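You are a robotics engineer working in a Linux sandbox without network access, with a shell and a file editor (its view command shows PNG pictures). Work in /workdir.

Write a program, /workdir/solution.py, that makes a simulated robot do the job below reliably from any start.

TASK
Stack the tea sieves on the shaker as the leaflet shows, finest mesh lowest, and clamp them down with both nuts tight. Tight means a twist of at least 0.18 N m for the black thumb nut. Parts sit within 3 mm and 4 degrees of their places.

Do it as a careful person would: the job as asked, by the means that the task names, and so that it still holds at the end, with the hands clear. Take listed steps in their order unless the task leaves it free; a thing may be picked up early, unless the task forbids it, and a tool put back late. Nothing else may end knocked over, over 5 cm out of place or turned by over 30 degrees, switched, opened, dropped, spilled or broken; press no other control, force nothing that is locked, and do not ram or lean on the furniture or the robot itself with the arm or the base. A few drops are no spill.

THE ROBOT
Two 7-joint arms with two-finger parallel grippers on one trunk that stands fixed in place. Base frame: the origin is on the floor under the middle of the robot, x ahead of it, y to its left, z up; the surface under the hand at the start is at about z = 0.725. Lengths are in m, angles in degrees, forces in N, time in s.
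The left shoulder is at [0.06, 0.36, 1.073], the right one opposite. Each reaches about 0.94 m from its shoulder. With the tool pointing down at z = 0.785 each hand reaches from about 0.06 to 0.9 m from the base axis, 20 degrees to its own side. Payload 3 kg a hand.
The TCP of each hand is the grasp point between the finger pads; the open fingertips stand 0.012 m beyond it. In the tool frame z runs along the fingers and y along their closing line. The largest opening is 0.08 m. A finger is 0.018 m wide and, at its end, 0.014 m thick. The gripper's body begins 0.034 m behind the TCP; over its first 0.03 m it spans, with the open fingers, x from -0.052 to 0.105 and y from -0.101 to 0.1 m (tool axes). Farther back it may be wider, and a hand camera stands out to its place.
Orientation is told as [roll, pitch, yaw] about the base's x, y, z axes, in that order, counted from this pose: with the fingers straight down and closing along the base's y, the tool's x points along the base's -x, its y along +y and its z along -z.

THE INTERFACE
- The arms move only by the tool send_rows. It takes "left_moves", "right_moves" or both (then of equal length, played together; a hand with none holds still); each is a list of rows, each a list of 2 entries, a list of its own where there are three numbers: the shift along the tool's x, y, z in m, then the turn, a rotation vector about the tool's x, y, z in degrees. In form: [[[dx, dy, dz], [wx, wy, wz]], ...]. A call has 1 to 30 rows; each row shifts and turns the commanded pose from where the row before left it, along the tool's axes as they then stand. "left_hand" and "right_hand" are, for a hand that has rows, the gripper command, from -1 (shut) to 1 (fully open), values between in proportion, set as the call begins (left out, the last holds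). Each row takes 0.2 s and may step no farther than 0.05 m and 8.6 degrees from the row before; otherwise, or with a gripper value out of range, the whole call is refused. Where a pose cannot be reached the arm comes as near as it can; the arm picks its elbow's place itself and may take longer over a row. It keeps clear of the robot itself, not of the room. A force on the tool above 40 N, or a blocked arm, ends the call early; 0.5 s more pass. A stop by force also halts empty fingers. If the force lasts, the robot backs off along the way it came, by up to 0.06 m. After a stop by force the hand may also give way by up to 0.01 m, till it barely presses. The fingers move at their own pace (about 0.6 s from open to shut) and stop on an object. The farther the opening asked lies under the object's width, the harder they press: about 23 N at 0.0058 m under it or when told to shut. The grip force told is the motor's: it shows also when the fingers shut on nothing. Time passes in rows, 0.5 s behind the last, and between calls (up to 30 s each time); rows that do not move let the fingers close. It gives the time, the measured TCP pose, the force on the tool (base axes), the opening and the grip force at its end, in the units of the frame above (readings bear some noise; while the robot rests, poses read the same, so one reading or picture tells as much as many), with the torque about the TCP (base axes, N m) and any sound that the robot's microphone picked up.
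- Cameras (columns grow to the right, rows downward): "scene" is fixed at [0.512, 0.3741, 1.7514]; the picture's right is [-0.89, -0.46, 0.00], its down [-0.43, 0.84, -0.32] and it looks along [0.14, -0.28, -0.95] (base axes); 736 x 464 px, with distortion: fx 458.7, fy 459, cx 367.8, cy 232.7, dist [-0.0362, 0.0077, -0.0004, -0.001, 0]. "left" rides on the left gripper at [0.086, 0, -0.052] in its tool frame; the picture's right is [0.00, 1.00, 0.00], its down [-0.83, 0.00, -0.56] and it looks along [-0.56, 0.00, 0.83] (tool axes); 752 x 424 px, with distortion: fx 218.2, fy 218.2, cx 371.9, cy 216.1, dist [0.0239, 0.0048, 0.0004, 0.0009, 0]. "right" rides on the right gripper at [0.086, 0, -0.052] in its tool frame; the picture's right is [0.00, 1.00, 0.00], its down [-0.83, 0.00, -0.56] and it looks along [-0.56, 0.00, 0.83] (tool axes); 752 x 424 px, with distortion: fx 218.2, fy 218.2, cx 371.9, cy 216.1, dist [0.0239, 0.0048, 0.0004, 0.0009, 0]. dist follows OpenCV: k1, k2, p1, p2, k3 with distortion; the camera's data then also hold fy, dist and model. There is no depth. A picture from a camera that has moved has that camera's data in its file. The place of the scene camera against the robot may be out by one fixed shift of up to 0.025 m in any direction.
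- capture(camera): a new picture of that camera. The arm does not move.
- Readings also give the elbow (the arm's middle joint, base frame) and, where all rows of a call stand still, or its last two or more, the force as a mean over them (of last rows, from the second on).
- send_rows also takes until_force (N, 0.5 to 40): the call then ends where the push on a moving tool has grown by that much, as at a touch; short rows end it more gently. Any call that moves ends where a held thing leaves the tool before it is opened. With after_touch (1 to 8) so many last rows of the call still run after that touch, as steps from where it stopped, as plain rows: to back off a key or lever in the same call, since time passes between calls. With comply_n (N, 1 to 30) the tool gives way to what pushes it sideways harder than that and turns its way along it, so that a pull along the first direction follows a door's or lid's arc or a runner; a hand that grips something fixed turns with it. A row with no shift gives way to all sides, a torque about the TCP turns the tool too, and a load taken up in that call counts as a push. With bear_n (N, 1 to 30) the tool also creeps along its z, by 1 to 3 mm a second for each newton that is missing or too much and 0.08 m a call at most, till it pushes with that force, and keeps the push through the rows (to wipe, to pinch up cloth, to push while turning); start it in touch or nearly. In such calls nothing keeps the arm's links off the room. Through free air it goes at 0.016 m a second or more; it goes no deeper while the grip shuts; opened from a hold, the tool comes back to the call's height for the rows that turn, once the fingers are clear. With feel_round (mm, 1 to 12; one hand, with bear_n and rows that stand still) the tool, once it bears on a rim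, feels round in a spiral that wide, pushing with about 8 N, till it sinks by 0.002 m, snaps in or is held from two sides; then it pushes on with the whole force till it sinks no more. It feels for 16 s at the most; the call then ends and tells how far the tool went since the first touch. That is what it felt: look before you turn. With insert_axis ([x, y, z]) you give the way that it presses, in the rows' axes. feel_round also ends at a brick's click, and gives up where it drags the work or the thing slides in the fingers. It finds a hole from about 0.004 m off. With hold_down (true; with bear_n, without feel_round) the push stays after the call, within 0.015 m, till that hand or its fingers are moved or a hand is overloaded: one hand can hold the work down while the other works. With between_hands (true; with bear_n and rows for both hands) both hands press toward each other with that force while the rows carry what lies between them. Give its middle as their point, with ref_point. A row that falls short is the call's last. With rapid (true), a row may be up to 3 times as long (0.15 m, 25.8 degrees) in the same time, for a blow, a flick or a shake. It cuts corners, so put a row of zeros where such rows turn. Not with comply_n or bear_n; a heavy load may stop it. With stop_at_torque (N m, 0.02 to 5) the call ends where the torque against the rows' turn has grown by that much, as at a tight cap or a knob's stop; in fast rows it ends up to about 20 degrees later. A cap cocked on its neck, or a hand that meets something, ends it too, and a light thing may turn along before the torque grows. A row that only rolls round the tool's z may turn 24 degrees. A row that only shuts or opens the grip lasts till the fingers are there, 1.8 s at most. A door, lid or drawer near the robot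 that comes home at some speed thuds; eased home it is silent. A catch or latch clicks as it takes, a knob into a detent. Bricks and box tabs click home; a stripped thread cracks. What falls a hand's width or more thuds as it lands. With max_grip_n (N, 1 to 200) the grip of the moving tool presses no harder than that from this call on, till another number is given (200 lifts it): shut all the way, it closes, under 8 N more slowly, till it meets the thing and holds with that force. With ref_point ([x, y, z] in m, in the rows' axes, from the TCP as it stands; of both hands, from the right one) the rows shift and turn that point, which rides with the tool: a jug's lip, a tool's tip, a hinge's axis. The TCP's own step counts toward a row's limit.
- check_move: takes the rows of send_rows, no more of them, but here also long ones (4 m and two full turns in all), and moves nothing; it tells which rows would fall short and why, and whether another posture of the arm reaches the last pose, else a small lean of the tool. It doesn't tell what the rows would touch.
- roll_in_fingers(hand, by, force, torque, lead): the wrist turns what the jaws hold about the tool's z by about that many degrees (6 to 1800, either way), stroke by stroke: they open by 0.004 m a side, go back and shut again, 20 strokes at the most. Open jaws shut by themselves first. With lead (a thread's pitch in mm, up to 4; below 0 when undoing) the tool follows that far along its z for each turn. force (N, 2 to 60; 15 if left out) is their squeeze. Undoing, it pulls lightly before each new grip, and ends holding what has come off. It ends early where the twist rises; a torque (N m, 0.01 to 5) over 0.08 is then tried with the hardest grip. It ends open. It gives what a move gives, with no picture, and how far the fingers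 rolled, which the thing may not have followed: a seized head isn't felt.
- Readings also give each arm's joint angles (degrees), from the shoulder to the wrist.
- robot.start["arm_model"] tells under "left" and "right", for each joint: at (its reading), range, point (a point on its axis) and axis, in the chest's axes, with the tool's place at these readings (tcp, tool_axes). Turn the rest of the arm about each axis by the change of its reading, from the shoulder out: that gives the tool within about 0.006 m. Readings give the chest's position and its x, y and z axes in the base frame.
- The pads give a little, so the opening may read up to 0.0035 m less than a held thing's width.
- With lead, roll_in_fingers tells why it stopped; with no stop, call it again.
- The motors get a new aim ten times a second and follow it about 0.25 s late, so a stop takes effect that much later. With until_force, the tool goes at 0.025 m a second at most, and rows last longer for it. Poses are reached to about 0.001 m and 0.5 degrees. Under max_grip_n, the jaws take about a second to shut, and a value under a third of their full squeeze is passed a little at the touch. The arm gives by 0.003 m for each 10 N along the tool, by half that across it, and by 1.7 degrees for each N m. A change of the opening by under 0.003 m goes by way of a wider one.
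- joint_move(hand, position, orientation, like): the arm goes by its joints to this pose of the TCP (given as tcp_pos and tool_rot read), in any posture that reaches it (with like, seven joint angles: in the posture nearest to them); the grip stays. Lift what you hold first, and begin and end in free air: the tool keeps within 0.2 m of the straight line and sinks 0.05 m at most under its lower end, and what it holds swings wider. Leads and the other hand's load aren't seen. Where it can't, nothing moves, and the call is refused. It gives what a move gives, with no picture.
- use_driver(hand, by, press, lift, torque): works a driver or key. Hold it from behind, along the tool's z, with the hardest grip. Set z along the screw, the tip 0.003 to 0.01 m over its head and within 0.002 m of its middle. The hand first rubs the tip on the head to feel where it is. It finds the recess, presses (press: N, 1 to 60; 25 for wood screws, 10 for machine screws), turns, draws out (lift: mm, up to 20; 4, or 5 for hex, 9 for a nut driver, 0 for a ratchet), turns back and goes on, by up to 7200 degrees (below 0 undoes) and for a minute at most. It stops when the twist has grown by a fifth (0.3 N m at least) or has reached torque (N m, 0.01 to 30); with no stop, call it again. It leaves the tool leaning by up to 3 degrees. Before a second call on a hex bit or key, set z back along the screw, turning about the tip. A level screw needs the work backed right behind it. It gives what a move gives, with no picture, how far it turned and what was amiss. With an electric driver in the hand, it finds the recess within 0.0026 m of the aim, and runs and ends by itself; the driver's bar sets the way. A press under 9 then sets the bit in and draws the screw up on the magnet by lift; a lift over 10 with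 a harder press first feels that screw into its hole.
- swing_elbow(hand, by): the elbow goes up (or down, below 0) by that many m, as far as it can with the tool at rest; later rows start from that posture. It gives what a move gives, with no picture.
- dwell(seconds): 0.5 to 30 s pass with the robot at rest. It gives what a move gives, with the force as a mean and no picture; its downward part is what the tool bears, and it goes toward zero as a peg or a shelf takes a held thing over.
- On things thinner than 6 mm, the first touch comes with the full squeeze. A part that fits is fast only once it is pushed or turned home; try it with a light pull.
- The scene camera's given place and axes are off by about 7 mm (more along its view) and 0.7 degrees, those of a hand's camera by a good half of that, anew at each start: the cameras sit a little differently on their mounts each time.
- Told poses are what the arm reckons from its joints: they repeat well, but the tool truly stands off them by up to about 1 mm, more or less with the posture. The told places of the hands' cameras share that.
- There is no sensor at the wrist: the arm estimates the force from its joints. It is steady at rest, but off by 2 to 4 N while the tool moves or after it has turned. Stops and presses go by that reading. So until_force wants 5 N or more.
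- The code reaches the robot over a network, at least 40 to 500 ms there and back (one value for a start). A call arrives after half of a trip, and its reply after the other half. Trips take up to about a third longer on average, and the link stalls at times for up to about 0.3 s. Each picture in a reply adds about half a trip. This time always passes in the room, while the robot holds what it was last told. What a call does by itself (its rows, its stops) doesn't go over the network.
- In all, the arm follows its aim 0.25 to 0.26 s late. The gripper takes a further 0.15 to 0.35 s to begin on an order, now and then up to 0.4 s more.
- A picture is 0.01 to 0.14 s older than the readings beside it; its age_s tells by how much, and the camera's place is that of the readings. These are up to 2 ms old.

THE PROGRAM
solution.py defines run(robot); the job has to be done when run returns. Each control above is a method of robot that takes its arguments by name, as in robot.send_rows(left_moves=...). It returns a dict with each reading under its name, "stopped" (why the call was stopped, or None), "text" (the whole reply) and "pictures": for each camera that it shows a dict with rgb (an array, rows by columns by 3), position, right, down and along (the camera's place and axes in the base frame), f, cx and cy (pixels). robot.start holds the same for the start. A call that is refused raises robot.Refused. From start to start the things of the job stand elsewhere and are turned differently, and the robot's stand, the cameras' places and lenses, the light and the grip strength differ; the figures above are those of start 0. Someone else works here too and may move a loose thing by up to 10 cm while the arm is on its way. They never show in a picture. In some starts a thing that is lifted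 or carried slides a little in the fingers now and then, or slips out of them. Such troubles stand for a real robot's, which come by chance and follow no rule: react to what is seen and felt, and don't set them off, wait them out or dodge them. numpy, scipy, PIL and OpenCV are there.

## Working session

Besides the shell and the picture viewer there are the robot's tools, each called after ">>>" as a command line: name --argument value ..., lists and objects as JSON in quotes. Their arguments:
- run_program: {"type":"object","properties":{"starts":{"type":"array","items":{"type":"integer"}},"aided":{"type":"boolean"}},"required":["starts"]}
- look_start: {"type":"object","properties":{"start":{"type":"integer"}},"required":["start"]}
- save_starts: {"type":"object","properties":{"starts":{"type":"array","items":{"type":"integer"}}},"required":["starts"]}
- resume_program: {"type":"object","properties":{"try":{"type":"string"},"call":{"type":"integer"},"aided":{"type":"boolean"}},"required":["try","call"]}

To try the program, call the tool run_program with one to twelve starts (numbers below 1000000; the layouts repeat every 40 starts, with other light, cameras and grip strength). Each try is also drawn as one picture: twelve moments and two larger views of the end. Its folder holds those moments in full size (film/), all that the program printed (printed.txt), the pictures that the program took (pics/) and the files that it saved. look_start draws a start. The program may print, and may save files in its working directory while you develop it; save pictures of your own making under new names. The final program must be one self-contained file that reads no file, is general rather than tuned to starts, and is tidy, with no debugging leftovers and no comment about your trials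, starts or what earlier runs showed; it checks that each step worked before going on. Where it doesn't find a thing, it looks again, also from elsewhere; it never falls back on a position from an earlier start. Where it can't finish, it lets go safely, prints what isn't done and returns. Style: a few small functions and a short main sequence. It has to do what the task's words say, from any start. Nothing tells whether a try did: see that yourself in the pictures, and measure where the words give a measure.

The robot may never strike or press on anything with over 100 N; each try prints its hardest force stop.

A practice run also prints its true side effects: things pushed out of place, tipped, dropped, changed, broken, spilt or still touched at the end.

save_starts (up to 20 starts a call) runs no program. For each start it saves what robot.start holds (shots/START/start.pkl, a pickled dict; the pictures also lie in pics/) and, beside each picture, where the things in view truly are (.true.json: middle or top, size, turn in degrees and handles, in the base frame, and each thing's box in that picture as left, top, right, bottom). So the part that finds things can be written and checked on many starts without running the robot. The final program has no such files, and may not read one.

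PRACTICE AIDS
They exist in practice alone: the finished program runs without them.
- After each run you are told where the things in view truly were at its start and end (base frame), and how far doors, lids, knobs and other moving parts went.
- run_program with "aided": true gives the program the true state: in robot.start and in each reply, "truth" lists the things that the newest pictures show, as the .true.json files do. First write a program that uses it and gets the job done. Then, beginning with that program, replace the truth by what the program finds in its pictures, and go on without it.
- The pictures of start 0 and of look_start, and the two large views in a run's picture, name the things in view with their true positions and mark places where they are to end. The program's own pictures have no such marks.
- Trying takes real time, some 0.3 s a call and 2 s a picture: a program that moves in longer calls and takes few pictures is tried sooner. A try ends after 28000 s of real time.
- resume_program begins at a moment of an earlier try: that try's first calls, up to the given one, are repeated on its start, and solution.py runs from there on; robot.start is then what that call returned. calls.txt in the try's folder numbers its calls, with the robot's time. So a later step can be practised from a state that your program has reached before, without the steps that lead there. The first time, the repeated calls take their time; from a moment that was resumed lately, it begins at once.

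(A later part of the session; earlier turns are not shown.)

```bash
cd /workdir; cat src/c_arm.py src/d_plan.py
```

```text
# ---------------------------------------------------------------- the arms

UPPER_ARM, FOREARM, FOREARM_BEND = 0.3266, 0.3928, 0.2116
MOUNT = np.array([[0, -0.8273, -0.5618, 0.086], [1, 0, 0, 0], [0, -0.5618, 0.8273, -0.052], [0, 0, 0, 1]])
FOREARM_BALLS = np.array([(0, 0, 0.052), (0, 0.04, 0.054), (0, 0.078, 0.054), (0.05, 0.092, 0.036), (0.09, 0.088, 0.035),
                          (0.13, 0.08, 0.036), (0.17, 0.05, 0.048), (0.22, 0, 0.06), (0.28, 0, 0.06)])
Posture = namedtuple("Posture", "elbow wrist fore inward roll room")


def hand_balls(sign):
    """Balls that cover the gripper's body, its camera and the wrist, in the tool frame."""
    body = [(0, y, -h, r) for h, r in ((0.055, 0.023), (0.082, 0.031)) for y in np.linspace(r - 0.103, 0.103 - r, 9)]
    body += [(x, y, -0.043, 0.009) for x in (-0.011, 0.011) for y in (-0.093, 0.093)]
    camera = [(x, 0, -0.065, 0.024) for x in (-0.034, 0.05, 0.091)]
    wrist = [(0, 0, -h, 0.047) for h in (0.13, 0.17, 0.21, 0.25, 0.28)] + [(0, sign * 0.06, -0.13, 0.036)]
    return np.array(body + camera + wrist)


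def finger_balls(opening):
    """Balls that cover the fingers, in the tool frame."""
    tips = [(x, opening / 2 + y, 0.008, 0.004) for x in (-0.005, 0.005) for y in (0.004, 0.010)]
    half = np.array(tips + [(0, opening / 2 + r - 0.002, z, r) for z, r in ((0, 0.009), (-0.012, 0.011), (-0.024, 0.013))])
    return np.vstack([half, half * (1, -1, 1, 1)])


class Arm:
    """One arm: its readings, a model of its links with the elbow up, and its plain moves."""

    def __init__(self, robot, side):
        self.robot, self.side = robot, side
        self.sign = 1 if side == "left" else -1
        self.shoulder = np.array([0.06, 0.36 * self.sign, 1.073])
        self.camera_fix = np.eye(4)
        self.load = self.in_hand = None
        self.take(robot.start)

    def take(self, reply):
        self.reply = reply
        self.pose = pose(self.read("tcp_pos")) @ DOWN
        self.pose[:3, :3] = Rotation.from_euler("xyz", self.read("tool_rot"), degrees=True).as_matrix() @ DOWN[:3, :3]
        self.opening, self.roll = float(self.read("opening")), float(self.read("joint angles")[6])
        return reply

    def read(self, name):
        return np.array(self.reply[f"{self.side}_{name}"])

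    def posture(self, poses):
        """Where the links lie at these tool poses, the wrist's roll, and the room to the joints' limits (below 0: out of reach)."""
        tcp, axis = poses[..., :3, 3], poses[..., :3, 2]
        fore = outward = unit((tcp - self.shoulder) * (1, 1, 0))
        for _ in range(4):
            lead = fore + 0.15 * outward
            offset = unit(lead - dot(lead, axis) * axis)
            wrist = tcp - 0.207 * axis - 0.088 * offset
            span = np.linalg.norm(wrist - self.shoulder, axis=-1, keepdims=True)
            along = (wrist - self.shoulder) / span
            above = unit(UP - dot(UP, along) * along)
            angle = np.arccos(np.clip((FOREARM ** 2 + span ** 2 - UPPER_ARM ** 2) / (2 * FOREARM * span), -1, 1))
            fore = np.cos(angle + FOREARM_BEND) * along - np.sin(angle + FOREARM_BEND) * above
        roll = self.sign * np.degrees(np.arctan2(-dot(offset, poses[..., :3, 1]), -dot(offset, poses[..., :3, 0])))[..., 0]
        roll = (roll + 225) % 360 - 225
        room = np.minimum.reduce([0.708 - span[..., 0], span[..., 0] - 0.235, (144 - np.abs(roll + 45)) / 500,
                                  (dot(fore, offset)[..., 0] + 0.02) / 4])
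        elbow = wrist - FOREARM * (np.cos(angle) * along - np.sin(angle) * above)
        return Posture(elbow, wrist, fore, self.sign * np.cross(axis, offset), roll, room)

    def clearance(self, solids, poses):
        """The smallest gap between the solids and the hand, wrist or forearm."""
        arm = self.posture(poses)
        links = arm.wrist[..., None, :] + FOREARM_BALLS[:, :2] @ np.stack([-arm.fore, arm.inward], -2)
        return np.minimum((distance(solids, links) - FOREARM_BALLS[:, 2]).min(-1) - 0.012,
                          gaps(solids, poses, hand_balls(self.sign)) - 0.003)

    def line(self, start, goal, step=0.035, turn=8.0, roll=None):
        """Poses along a straight move; the wrist rolls the way that its joint allows."""
        tip = swing(start[:3, 2], goal[:3, 2])
        spin = turn_of(inverse(pose(turn=tip) @ start) @ goal)[2]
        roll = self.posture(start).roll if roll is None else roll
        spin += 360 * np.round((self.sign * (roll - self.posture(goal).roll) - spin) / 360)
        shift = goal[:3, 3] - start[:3, 3]
        count = int(max(np.linalg.norm(shift) / step, np.hypot(np.linalg.norm(tip), spin) / turn)) + 1
        share = np.arange(1, count + 1) / count
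        poses = spun(share, tip) @ start @ spun(share * spin)
        poses[:, :3, 3] = start[:3, 3] + np.outer(share, shift)
        return poses

    def play(self, poses, opening=None, start=None, **options):
        """Runs through the poses, counted from start or from where the tool is; returns why it was stopped, or None."""
        steps = inverse(np.concatenate([[self.pose if start is None else start], poses[:-1]])) @ poses
        rows = [[step[:3, 3].tolist(), turn.tolist()] for step, turn in zip(steps, turn_of(steps))]
        if opening is not None:
            options[f"{self.side}_hand"] = opening / 0.04 - 1
        for first in range(0, len(rows), 30):
            if self.take(self.robot.send_rows(**{f"{self.side}_moves": rows[first:first + 30]}, **options))["stopped"]:
                break
        if self.load and ("left the tool" in str(self.reply["stopped"]) or self.opening < self.load.kind.width[0]):
            self.load.pose, self.load = self.pose @ self.in_hand, None
            raise Trouble("it slipped out of the fingers")
        return self.reply["stopped"]

    def slide(self, goal, step=0.02, **options):
        return self.play(self.line(self.pose, goal, step), **options)

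    def settle(self, goal):
        """Goes to the goal, and once more if friction left the tool off it."""
        self.slide(goal)
        if np.linalg.norm(goal[:3, 3] - self.pose[:3, 3]) > 0.0007:
            self.slide(goal)

    def is_at(self, goal):
        return np.linalg.norm(goal[:3, 3] - self.pose[:3, 3]) < 0.006 and np.linalg.norm(turn_of(inverse(goal) @ self.pose)) < 3

    def grip(self, opening, **options):
        self.play(np.array([self.pose]), opening, **options)

    def rest(self):
        self.take(self.robot.dwell(seconds=0.5))

    def press(self, **options):
        """Bears straight down on what is under the tool."""
        self.play(np.array([self.pose] * 3), bear_n=8, insert_axis=(-UP @ self.pose[:3, :3]).tolist(), **options)

    def raise_elbow(self):
        if np.linalg.norm(self.read("elbow") - self.posture(self.pose).elbow) > 0.05:
            self.take(self.robot.swing_elbow(hand=self.side, by=0.3))


# ---------------------------------------------------------------- planning

APPROACH = 0.035
HOVER = 0.025
SAFE_GAP = 0.012
EASES = [(rise, roll) for rise in (0, 0.003, 0.0065) for roll in (0, -10, 10)]


@dataclass
class Plan:
    """One carry: the arm, the tool's pose at the part, and the part's and the tool's pose at the goal."""
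    cost: float
    arm: Arm
    pick: np.ndarray
    goal: np.ndarray
    place: np.ndarray


@dataclass
class Cell:
    """What is known of the workplace; balked holds the tool poses that were tried and not reached."""
    robot: object
    arms: list
    parts: list = field(default_factory=kit)
    room: list = field(default_factory=list)
    shaker: np.ndarray = None
    leaflet: np.ndarray = None
    balked: list = field(default_factory=list)

    def solids(self, without=None, stacked=False, shaker=None):
        """Everything to keep clear of, table and board first; with stacked, as it will be once the sieves and the lid are on."""
        shaker = self.shaker if shaker is None else shaker
        solids = self.room + shaker_solids(shaker) + [(self.leaflet, np.array([0.003, 0.21, 0.16]))] * (self.leaflet is not None)
        for part in self.parts:
            at = shaker @ part.place if part.seated or stacked and part.kind in (SIEVE, LID) else part.pose
            if part is not without and at is not None:
                solids += solids_of(part.kind, at)
        return solids

    def other(self, arm):
        return self.arms[1 - self.arms.index(arm)]


def holds_of(kind, rise=0.0, roll=0.0):
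    """Tool poses in the part's frame: a row for each hold and lean, a column for each turn of the part."""
    holds = []
    for point in kind.holds:
        for lean in sorted({*kind.leans, *(-a for a in kind.leans)}):
            raised = np.add(point, UP * (rise + 0.003 * abs(np.sin(np.radians(lean)))))
            holds.append(pose(raised, (roll, 0, 0)) @ spun(lean, (0, 1, 0)) @ DOWN @ pose((0, 0, -0.005)))
    return spun(np.arange(0, 360, 10 if kind.is_round else 180)) @ np.array(holds)[:, None]


def backed_off(tools, by):
    """The tool drawn back, as nearly upward as the fingers allow."""
    closing = tools[..., :3, 1]
    return moved(tools, unit(UP - dot(UP, closing) * closing) * by)


def pose_costs(cell, arm, solids, tools, opening, approach):
    """How awkward each tool pose is, with the way down to it; infinite where it is out of reach or touches something."""
    way = np.stack([tools, backed_off(tools, approach)], -3)
    room = arm.posture(way).room.min(-1)
    costs = np.full(room.shape, np.inf)
    way, spare = way[room > 0], room[room > 0]
    gap = arm.clearance(solids, way).min(-1)
    tips = gaps(solids, way, finger_balls(opening)).min(-1)
    cost = (60 * np.maximum(0.025 - gap, 0) + 25 * np.maximum(0.035 - spare, 0) + 150 * np.maximum(0.005 - tips, 0)
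            + (180 - tilt_of(way[:, 0])) / 40)
    for balked in cell.balked:
        cost += 3 * (np.abs(way[:, 0] - balked) * (1, 1, 1, 10) < 0.3).all((1, 2))
    costs[room > 0] = np.where((gap > -0.005) & (tips > -0.0005), cost + 400 * np.maximum(-gap, 0), np.inf)
    return costs


def plans_for(cell, solids, kind, start, goal, rise=0.0, roll=0.0):
    """Ways to carry a part from start to goal in one hand, the least awkward first."""
    at_start, at_goal, plans = start @ holds_of(kind, rise, roll), goal @ holds_of(kind, rise), []
    for arm in cell.arms:
        picks = pose_costs(cell, arm, solids, at_start, kind.opening, APPROACH)
        for row in np.flatnonzero(np.isfinite(picks).any(1)):
            places = pose_costs(cell, arm, solids, at_goal[row], kind.opening, kind.lead_in + HOVER)
            first, last = arm.posture(at_start[row]).roll[:, None], arm.posture(at_goal[row]).roll
            total = picks[row][:, None] + places + np.abs(first - last) / 1500 + (np.abs(first + 45) + np.abs(last + 45)) / 2000
            i, j = np.unravel_index(total.argmin(), total.shape)
            off_centre = abs((inverse(start) @ at_start[row, 0])[0, 3]) * (not kind.is_round)
            cost = total[i, j] + 20 * off_centre + 100 * rise + abs(roll) / 20 - 0.2 * arm.sign * (start[1, 3] + goal[1, 3])
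            if np.isfinite(cost):
                plans.append(Plan(cost, arm, at_start[row, i], goal, at_goal[row, j]))
    return sorted(plans, key=lambda plan: plan.cost)


def first_routed(cell, part, plans):
    """The first plan for which there is also a way to the part and on to the goal."""
    for plan in plans[:12]:
        arm, lifted = plan.arm, backed_off(plan.pick, APPROACH)
        hover = moved(plan.place, UP * (part.kind.lead_in + HOVER))
        load = np.vstack([finger_balls(part.kind.width[1]), load_balls(part.kind, inverse(plan.place) @ plan.goal)])
        if (route(cell, arm, cell.solids(part), parked(arm), lifted, finger_balls(part.kind.opening))
                and route(cell, arm, cell.solids(part), lifted, hover, load)):
            return plan
    return None


def plans_to_seat(cell, part, start):
    return plans_for(cell, cell.solids(part, stacked=part.kind in (BAR, NUT)), part.kind, start, cell.shaker @ part.seat)


def free_spots(cell, part):
    """Flat places on the board with room round them, the handiest first."""
    board = cell.room[1][0][:3, 3]
    across, along = np.meshgrid(np.arange(-0.124, 0.13, 0.02), np.arange(-0.32, 0.33, 0.04))
    offsets = np.c_[across.ravel(), along.ravel(), np.full(across.size, BOARD_Z - TABLE_Z)]
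    turns = spun([90] if part.kind.is_round else [90, 45, 0, 135])
    spots = (pose(board + offsets)[:, None] @ turns).reshape(-1, 4, 4)
    balls = balls_of(part.kind)
    extent = np.abs(apply(spots, balls[:, :3]) - board)[..., :2] + balls[:, 3:]
    spots = spots[(extent < BOARD_HALF - 0.008).all((1, 2)) & (gaps(cell.solids(part)[2:], spots, balls) > 0.015)]
    from_front = np.linalg.norm(spots[:, :2, 3] - cell.shaker[:2, 3] - (-0.17, 0), axis=1)
    return spots[np.argsort(from_front + 0.5 * np.linalg.norm(spots[:, :2, 3] - part.pose[:2, 3], axis=1))]


def relay_plan(cell, part):
    """A way to lay the part on a free spot from which it can go to its seat, or None."""
    solids, spots = cell.solids(part), []
    for spot in free_spots(cell, part)[:80]:
        spots += [(onward.cost + 0.03 * len(spots), spot) for onward in plans_to_seat(cell, part, spot)[:1]]
        if len(spots) == 10:
            break
    spots = [spot for _, spot in sorted(spots, key=lambda entry: entry[0])]
    eases = [(plan.cost, ease) for ease in EASES for plan in plans_for(cell, solids, part.kind, part.pose, part.pose, *ease)[:1]]
    for _, ease in sorted(eases) + [(0, ease) for ease in EASES]:
        for spot in spots[:4]:
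            plan = first_routed(cell, part, plans_for(cell, solids, part.kind, part.pose, spot, *ease))
            if plan:
                return plan
    return None


def parked(arm):
    return pose((0.34, 0.45 * arm.sign, 1.22), (0, 0, -45 * arm.sign)) @ DOWN


def load_balls(kind, in_hand):
    balls = balls_of(kind)
    return np.c_[apply(in_hand, balls[:, :3]), balls[:, 3]]


def route(cell, arm, solids, start, goal, balls, roll=None):
    """Stops for a way from start to goal that keeps the arm and the balls in its hand clear, as low as may be; or None."""
    def gap(poses):
        return np.minimum(arm.clearance(solids, poses), gaps(solids, poses, balls))

    def is_free(a, b, margin):
        key = a.tobytes(), b.tobytes()
        if key not in known:
            way = arm.line(a, b, 0.012, 4, roll if a is start else None)
            known[key] = arm.posture(way).room.min() > least_room and gap(way).min() > margin
        return known[key]

    ends, known = np.array([start, goal]), {}
    margins, least_room = np.minimum(gap(ends), SAFE_GAP) - 0.005, min(arm.posture(ends).room.min(), 0) - 0.004
    vias = [None] + [cell.shaker[:2, 3] + (-0.17, y) for y in (0, 0.15 * arm.sign)] + [arm.shoulder[:2] + (0.42, 0)]
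    exits = [[(by, moved(end, by * way)) for way in (UP, -end[:3, 2])[:1 + (end[2, 2] > -0.98)]
              for by in np.arange(0.04, 1.16 - end[2, 3], 0.04)] for end in (start, goal)]
    options = [(up + down + 0.1 * (via is not None), first, via, last)
               for up, first in [(0, start)] + exits[0] for down, last in [(0, goal)] + exits[1] for via in vias]
    for _, first, via, last in sorted(options, key=lambda option: option[0]):
        middle = [first] + ([] if via is None else [moved(last, np.r_[via - last[:2, 3], 0])]) + [last]
        if ((first is start or is_free(start, first, margins[0])) and (last is goal or is_free(last, goal, margins[1]))
                and all(is_free(a, b, SAFE_GAP) for a, b in zip(middle, middle[1:]))):
            return middle[first is start:] + [goal] * (last is not goal)
    return None


def viewpoint(cell, arm, target, reach, yaw):
    """A free tool pose from which the camera sees the target from this far, turned about as asked; or None."""
    yaws = np.arange(-180, 180, 15)
    tools = spun(yaws)[:, None] @ spun(np.arange(-40, 41, 10), (0, 1, 0)) @ DOWN
    sight = tools[..., :3, :3] @ (-0.47, 0, 0.883)
    tools[..., :3, 3] = target - sight * reach - tools[..., :3, :3] @ MOUNT[:3, 3]
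    solids = cell.solids()
    costs = pose_costs(cell, arm, solids, tools, arm.opening, 0.01) + np.abs((yaws[:, None] - yaw + 180) % 360 - 180) / 60
    costs += 3 * (distance(solids, target - sight[..., None, :] * np.arange(0.05, reach, 0.01)[:, None]).min(-1) < 0.01)
    costs[np.minimum(arm.clearance(solids, tools), gaps(solids, tools, finger_balls(arm.opening))) < 0.02] = np.inf
    return tools.reshape(-1, 4, 4)[costs.argmin()] if np.isfinite(costs.min()) else None


def stroke_plan(cell, nut):
    """The best stroke for turning a nut down its rod: the arm, the tool's first pose in the nut's frame, and the sweep."""
    holds, best = holds_of(NUT)[:, ::-1], (-np.inf, None, None, 0)
    for arm in cell.arms:
        tools = moved(cell.shaker @ nut.seat @ holds, -0.007 * UP)
        costs, rolls = pose_costs(cell, arm, cell.solids(nut), tools, NUT.opening, APPROACH), arm.posture(tools).roll
        for row, first in zip(*np.nonzero(costs < 2.2)):
            cost, roll = np.roll(costs[row], -first), np.roll(rolls[row], -first)
            count = np.argmin(np.r_[(cost < 2.2) & (np.abs(np.diff(roll, prepend=roll[0])) < 40), False])
            if count > 8 and np.log(count) - cost[:count].mean() > best[0]:
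                best = (np.log(count) - cost[:count].mean(), arm, holds[row, first], 10 * (count - 1))
    if best[1] is None:
        raise Trouble("no hand has room to turn it")
    return best[1:]
```

```bash
cd /workdir; cat src/e_view.py src/f_see.py
```

```text
# ---------------------------------------------------------------- pictures, and fitting shapes to their edges

def sample(image, pixels):
    return cv2.remap(image, pixels.astype(np.float32), None, cv2.INTER_LINEAR)


def slopes_of(image, blur):
    """The change of each colour along the columns and along the rows."""
    image = cv2.GaussianBlur(image, (0, 0), blur)
    return [cv2.Sobel(image, cv2.CV_32F, dx, 1 - dx, ksize=1, scale=0.5) for dx in (1, 0)]


def hidden(solids, eye, points):
    """Which points a solid hides from the eye."""
    out = np.zeros(len(points), bool)
    for at, half in solids:
        local, size = inverse(at), half - 0.0007
        start = apply(local, eye[None])[0]
        way = apply(local, points) - start + 1e-9
        if len(half) == 3:
            middle, spread = -start / way, size / np.abs(way)
        else:
            square = (way[:, :2] ** 2).sum(1)
            nearest = -way[:, :2] @ start[:2] / square
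            chord = np.sqrt(np.maximum(nearest ** 2 - (start[:2] @ start[:2] - size[0] ** 2) / square, 0))
            middle, spread = np.c_[nearest, -start[2] / way[:, 2]], np.c_[chord, size[1] / np.abs(way[:, 2])]
        out |= np.maximum((middle - spread).max(1), 0) < np.minimum((middle + spread).min(1), 1)
    return out


def outline(shape, eye, spacing):
    """Points on a shape's edges as seen from the eye, and the edges' directions there."""
    points, ways, lines = [], [], list(shape.lines)
    for *centre, radius, side in shape.circles:
        turns = spun(np.linspace(0, 360, int(2 * np.pi * radius / spacing) + 10, endpoint=False))
        rim = centre + radius * turns[:, :3, 0]
        keep = side * dot(turns[:, :3, 0], eye - rim)[:, 0] >= 0
        points.append(rim[keep])
        ways.append(turns[keep, :3, 1])
    for x, y, foot, top, radius in shape.walls:
        off = eye[:2] - (x, y)
        for sign in (1, -1) * bool(np.hypot(*off) > radius):
            angle = np.arctan2(off[1], off[0]) + sign * np.arccos(radius / np.hypot(*off))
            lines.append([(x + radius * np.cos(angle), y + radius * np.sin(angle), z) for z in (foot, top)])
    for a, b in np.array(lines):
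        count = int(np.linalg.norm(b - a) / spacing) + 1
        points.append(a + np.outer((np.arange(count) + 0.5) / count, b - a))
        ways.append(np.tile(unit(b - a), (count, 1)))
    return np.vstack(points), np.vstack(ways)


class View:
    """A picture from a hand's camera, taken at rest."""

    def __init__(self, arm):
        arm.rest()
        self.arm, self.tool, self.opening = arm, arm.pose, arm.opening
        self.picture = arm.robot.capture(camera=arm.side)["pictures"][arm.side]
        self.told = np.eye(4)
        self.told[:3] = np.transpose([self.picture[key] for key in ("right", "down", "along", "position")])
        self.rgb = np.asarray(self.picture["rgb"], np.float32)
        self.image = np.sqrt(self.rgb / np.percentile(self.rgb, 90) + 0.05)
        self.slopes = slopes_of(self.image, 0.7)

    @property
    def camera(self):
        return self.told @ self.arm.camera_fix

    def pixels(self, points, camera):
        """Where the points show in the picture; the camera's pose is given in the points' frame."""
        seen, lens = apply(inverse(camera), points), self.picture
        x, y = np.moveaxis(np.clip(seen[..., :2] / np.maximum(seen[..., 2:], 1e-4), -3, 3), -1, 0)
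        k1, k2, p1, p2, k3 = lens.get("dist", np.zeros(5))
        r2 = x * x + y * y
        gain = 1 + r2 * (k1 + r2 * (k2 + r2 * k3))
        return np.stack([lens["f"] * (x * gain + 2 * p1 * x * y + p2 * (r2 + 2 * x * x)) + lens["cx"] - 0.5,
                         lens.get("fy", lens["f"]) * (y * gain + 2 * p2 * x * y + p1 * (r2 + 2 * y * y)) + lens["cy"] - 0.5], -1)

    def shows(self, points, solids=()):
        """Which points lie in the picture, clear of the hand and the solids."""
        pixels = self.pixels(points, self.camera)
        hand = [(self.tool @ pose((0, 0, -0.06)), np.array([0.022, 0.11, 0.027]))]
        for sign in (1, -1):
            finger = self.tool @ pose((0, sign * self.opening / 2, 0))
            hand += [(finger @ pose((0, sign * 0.0075, 0)), np.array([0.011, 0.0085, 0.014])),
                     (finger @ pose((0, sign * 0.018, -0.02), (sign * 25, 0, 0)), np.array([0.013, 0.011, 0.024]))]
        inside = ((pixels > 3) & (pixels < np.array(self.rgb.shape[1::-1]) - 4)).all(1)
        return inside & ~hidden([*hand, *solids], self.camera[:3, 3], points)

    def edges_across(self, pixels, normals, offsets):
        """The strength, up to 1, of the edges that cross each normal at these offsets."""
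        spots = pixels[:, None] + offsets[:, None] * normals[:, None]
        along = normals[:, None, ::-1] * (1, -1)
        gx, gy = (sum(sample(slope, spots + k * along) for k in (-1.5, 0, 1.5)) / 3 for slope in self.slopes)
        nx, ny = normals.T[:, :, None, None]
        across, aslant = np.linalg.norm(gx * nx + gy * ny, axis=2), np.linalg.norm(gx * ny - gy * nx, axis=2)
        peaks = (across == maximum_filter(across, (1, 7))) * np.maximum(across - 1.5 * aslant - 0.004, 0)
        return peaks / (peaks + 0.015)


def measure(views, shapes, solids, placing, params, spread):
    """For the visible edge points: how far each moves across its edge for each parameter's spread, and the edges round it."""
    rates, profiles = [], []
    for view in views:
        cameras = np.array([placing(view, p) for p in np.vstack([params, params + 0.01 * np.diag(spread)])])
        at = view.camera @ inverse(cameras[0])
        points, ways = [], []
        for offset, shape in shapes:
            eye = apply(inverse(offset), cameras[:1, :3, 3])[0]
            rim, way = outline(shape, eye, np.linalg.norm(eye) / 50)
            points.append(apply(offset, rim))
            ways.append(way @ offset[:3, :3].T)
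        points, ways = np.vstack(points), np.vstack(ways)
        keep = view.shows(apply(at, points), solids(at))
        if keep.any():
            pixels = view.pixels(points[keep], cameras)
            normals = unit(view.pixels(points[keep] + 1e-4 * ways[keep], cameras[0]) - pixels[0])[:, ::-1] * (1, -1)
            rates.append(100 * ((pixels[1:] - pixels[0]) * normals).sum(-1).T)
            profiles.append(view.edges_across(pixels[0], normals, OFFSETS))
    return (np.vstack(rates), np.vstack(profiles)) if rates else (np.zeros((0, len(spread))), np.zeros((0, len(OFFSETS))))


OFFSETS = np.arange(-40, 40.1, 1 / 3)


def widest_fit(rates, profiles, start, blur):
    """The step, in spreads, that brings the most edge points onto edges; found by evolution."""
    support = cv2.dilate(profiles, np.ones((1, 3)))
    support = np.minimum(cv2.GaussianBlur(support, (0, 1), 3 * blur) * 2.5 * blur, 1)
    rows = np.arange(len(rates))[:, None]

    def merit(steps):
        columns = np.clip(np.rint(3 * rates @ steps.T).astype(int) + len(OFFSETS) // 2, 0, len(OFFSETS) - 1)
        return support[rows, columns].mean(0) - 0.008 * ((steps + start) ** 2).sum(1)

    random = np.random.default_rng(0)
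    steps = random.normal(size=(200, len(start))) * np.linspace(0, 1.3, 200)[:, None]
    merits = merit(steps)
    for _ in range(45):
        lead, a, b = steps[random.choice(np.argsort(merits)[-50:], 200)], random.permutation(steps), random.permutation(steps)
        trials = lead + random.uniform(0.1, 0.8, (200, 1)) * (a - b)
        gains = np.maximum(merit(trials) - merits, 0)
        steps, merits = np.where(gains[:, None] > 0, trials, steps), merits + gains
    return steps[merits.argmax()]


def nearest_fit(rates, profiles, start):
    """The step, in spreads, that lays the edge points on the edges next to them, and the share that find one."""
    step, near = np.zeros(len(start)), np.abs(OFFSETS) < 8
    for blur in np.geomspace(1.6, 0.6, 10):
        weights = profiles[:, near] * np.exp(-0.5 * ((OFFSETS[near] - (rates @ step)[:, None]) / blur) ** 2)
        found = weights.sum(1)
        pull = (rates.T * np.minimum(found, 1)) * min(1, 60 / len(rates)) / 0.5 ** 2
        step = np.linalg.solve(pull @ rates + np.eye(len(step)), pull @ (weights @ OFFSETS[near] / (found + 1e-9)) - start)
    close = np.exp(-0.5 * (OFFSETS[near] - (rates @ step)[:, None]) ** 2)
    return step, (profiles[:, near] * close).max(1).sum() / (len(rates) + 5)


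def fit(views, shapes, solids, placing, spread):
    """Parameters, each about as large as its spread, that lay the shapes on the pictures' edges; and how well they do.

    placing(view, parameters) is the camera's pose in the shapes' frame; solids(pose of that frame) may hide edges.
    """
    spread, scaled, support = np.array(spread, float), np.zeros(len(spread)), 0
    for blur in (2.0, 1.2, None, None):
        rates, profiles = measure(views, shapes, solids, placing, scaled * spread, spread)
        if len(rates) < 12:
            return scaled * spread, 0
        step, support = (widest_fit(rates, profiles, scaled, blur), 0) if blur else nearest_fit(rates, profiles, scaled)
        scaled += step
    return scaled * spread, support


# ---------------------------------------------------------------- finding things

GRID = 0.002


def nudged(at, params, pivot=0.0):
    """The pose shifted, and turned about a point on its axis, along the base's axes."""
    centre = at[:3, 3] + pivot * at[:3, 2]
    return pose(centre + params[:3], params[3:6]) @ pose(-centre) @ at


def slid(at, params):
    return nudged(at, (params[0], params[1], 0, 0, 0, params[2]))


def plan_of(view, points):
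    """The picture laid out on a level grid of points: its edges' doubled directions, and where it tells anything."""
    flat = points.reshape(-1, 3)
    gx, gy = slopes_of(sample(view.image, view.pixels(points, view.camera)), 0.8)
    seen = view.shows(flat) & (unit(view.camera[:3, 3] - flat)[:, 2] > 0.5)
    seen = cv2.erode(seen.reshape(points.shape[:2]).astype(np.float32), np.ones((3, 3)))
    xx, yy, xy = (gx * gx).sum(2), (gy * gy).sum(2), (gx * gy).sum(2)
    return np.dstack([xx - yy, 2 * xy, xx + yy + 0.03 ** 2]) * (seen / (xx + yy + 0.03 ** 2))[..., None]


def candidates(views, shape, foot, level, corner, size, turns, count):
    """The likeliest places of a shape that stands at this height, by those of its edges that lie at this level."""
    x, y = np.meshgrid(*(np.arange(low, low + extent, GRID) for low, extent in zip(corner, size)))
    plan = sum(plan_of(view, np.dstack([x, y, np.full(x.shape, foot + level)])) for view in views)
    plan = cv2.GaussianBlur(plan[..., :2] / (plan[..., 2:] + 0.3), (0, 0), 1.0)
    points, ways = outline(shape, 5 * UP, GRID)
    keep, scores = (np.abs(points[:, 2] - level) < 0.006) & (ways[:, 2] == 0), []
    for turn in spun(turns):
        columns, rows = np.rint(apply(turn, points[keep])[:, :2] / GRID).astype(int).T + 65
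        dx, dy = apply(turn, ways[keep])[:, :2].T
        kernel = np.zeros((131, 131, 2), np.float32)
        np.add.at(kernel, (rows, columns), np.c_[dy * dy - dx * dx, -2 * dx * dy])
        scores.append(sum(cv2.filter2D(plan[..., i].copy(), -1, kernel[..., i], borderType=cv2.BORDER_CONSTANT) for i in (0, 1)))
    best, which = np.max(scores, 0), np.argmax(scores, 0)
    peaks = np.argwhere(best == maximum_filter(best, 15))
    peaks = peaks[np.argsort(-best[tuple(peaks.T)])[:count]]
    return [pose((x[i, j], y[i, j], foot), UP * turns[which[i, j]]) for i, j in peaks]


def fit_shaker(cell, guess, views, spread):
    shapes = [(np.eye(4), SHAKER_SHAPE)] + [(part.place, part.kind.shape) for part in cell.parts if part.seated]
    params, support = fit(views, shapes, lambda at: cell.solids(shaker=at)[2 if cell.room else 0:],
                          lambda view, p: inverse(slid(guess, p)) @ view.camera, spread)
    return slid(guess, params), support


def find_shaker(cell, views):
    """The shaker's pose, from the picture that shows it best, or None."""
    fits = [fit_shaker(cell, guess, [view], (0.008, 0.008, 4)) for view in views
            for guess in candidates([view], SHAKER_SHAPE, BASE_Z, 0.002, (0.2, -0.6), (0.9, 1.3), np.arange(-40, 41, 8), 2)]
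    at, support = max(fits, key=lambda found: found[1])
    return at if support > 0.3 else None


def calibrate(cell, arm, views):
    """Finds how the arm's camera sits on its mount, and the shaker's place, from pictures of the bare shaker."""
    for _ in range(2):
        params, support = fit(views, [(np.eye(4), SHAKER_SHAPE)], shaker_solids,
                              lambda view, p: inverse(slid(cell.shaker, p[6:])) @ view.camera @ pose(p[:3], p[3:6]),
                              (0.005, 0.005, 0.009, 0.5, 0.5, 0.5, 0.008, 0.008, 1.5))
        arm.camera_fix, cell.shaker = arm.camera_fix @ pose(params[:3], params[3:6]), slid(cell.shaker, params[6:])
    return support


def find_leaflet(cell, views):
    """The leaflet leans on its stand behind the shaker; where it can't be made out, it is taken to be as near as can be."""
    def stand(offset):
        return pose((*(cell.shaker[:2, 3] + offset), 0.858)) @ spun(35, (0, 1, 0))

    fits = [(guess, *fit(views, [(np.eye(4), LEAFLET_SHAPE)], lambda at: shaker_solids(cell.shaker),
                         lambda view, p: inverse(slid(guess, p)) @ view.camera, (0.025, 0.04, 9)))
            for guess in map(stand, ((0.265, -0.06), (0.265, 0.02), (0.265, 0.1)))]
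    guess, params, support = max(fits, key=lambda found: found[2])
    print('leaflet',support)
    return slid(guess, params) if support > 0.25 else stand((0.22, 0.02))


def fit_part(cell, part, guess, views, spread):
    """The part's pose near the guess, and how well the pictures bear it out."""
    kind, others = part.kind, cell.solids(part)[2:]
    pivot, spread = kind.solids[0][0], (*spread[:5], 0.01 if kind.is_round else spread[5])
    params, support = fit(views, [(np.eye(4), kind.shape)], lambda at: others + solids_of(kind, at),
                          lambda view, p: inverse(nudged(guess, p, pivot)) @ view.camera, spread)
    return nudged(guess, params, pivot), support


def best_views(cell, views, point, count=4):
    """The pictures that show the point from nearest and steepest."""
    seeing = [view for view in views if view.shows(point[None], cell.solids()[2:])[0]]
    return sorted(seeing, key=lambda view: np.sum((view.camera[:3, 3] - point) ** 2) / (view.camera[2, 3] - point[2]))[:count]


def wall_colours(at, views):
    """Hue, saturation and brightness all round a sieve's wall."""
    points = apply(at, (spun(np.arange(0, 360, 6))[:, None] @ pose([(0.051, 0, 0.022), (0.051, 0, 0.032)])).reshape(-1, 4, 4)[:, :3, 3])
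    colours = [sample(view.rgb / 255, view.pixels(points, view.camera)[None])[0, view.shows(points)] for view in views]
    return cv2.cvtColor(np.vstack(colours)[None], cv2.COLOR_RGB2HSV)[0]
```

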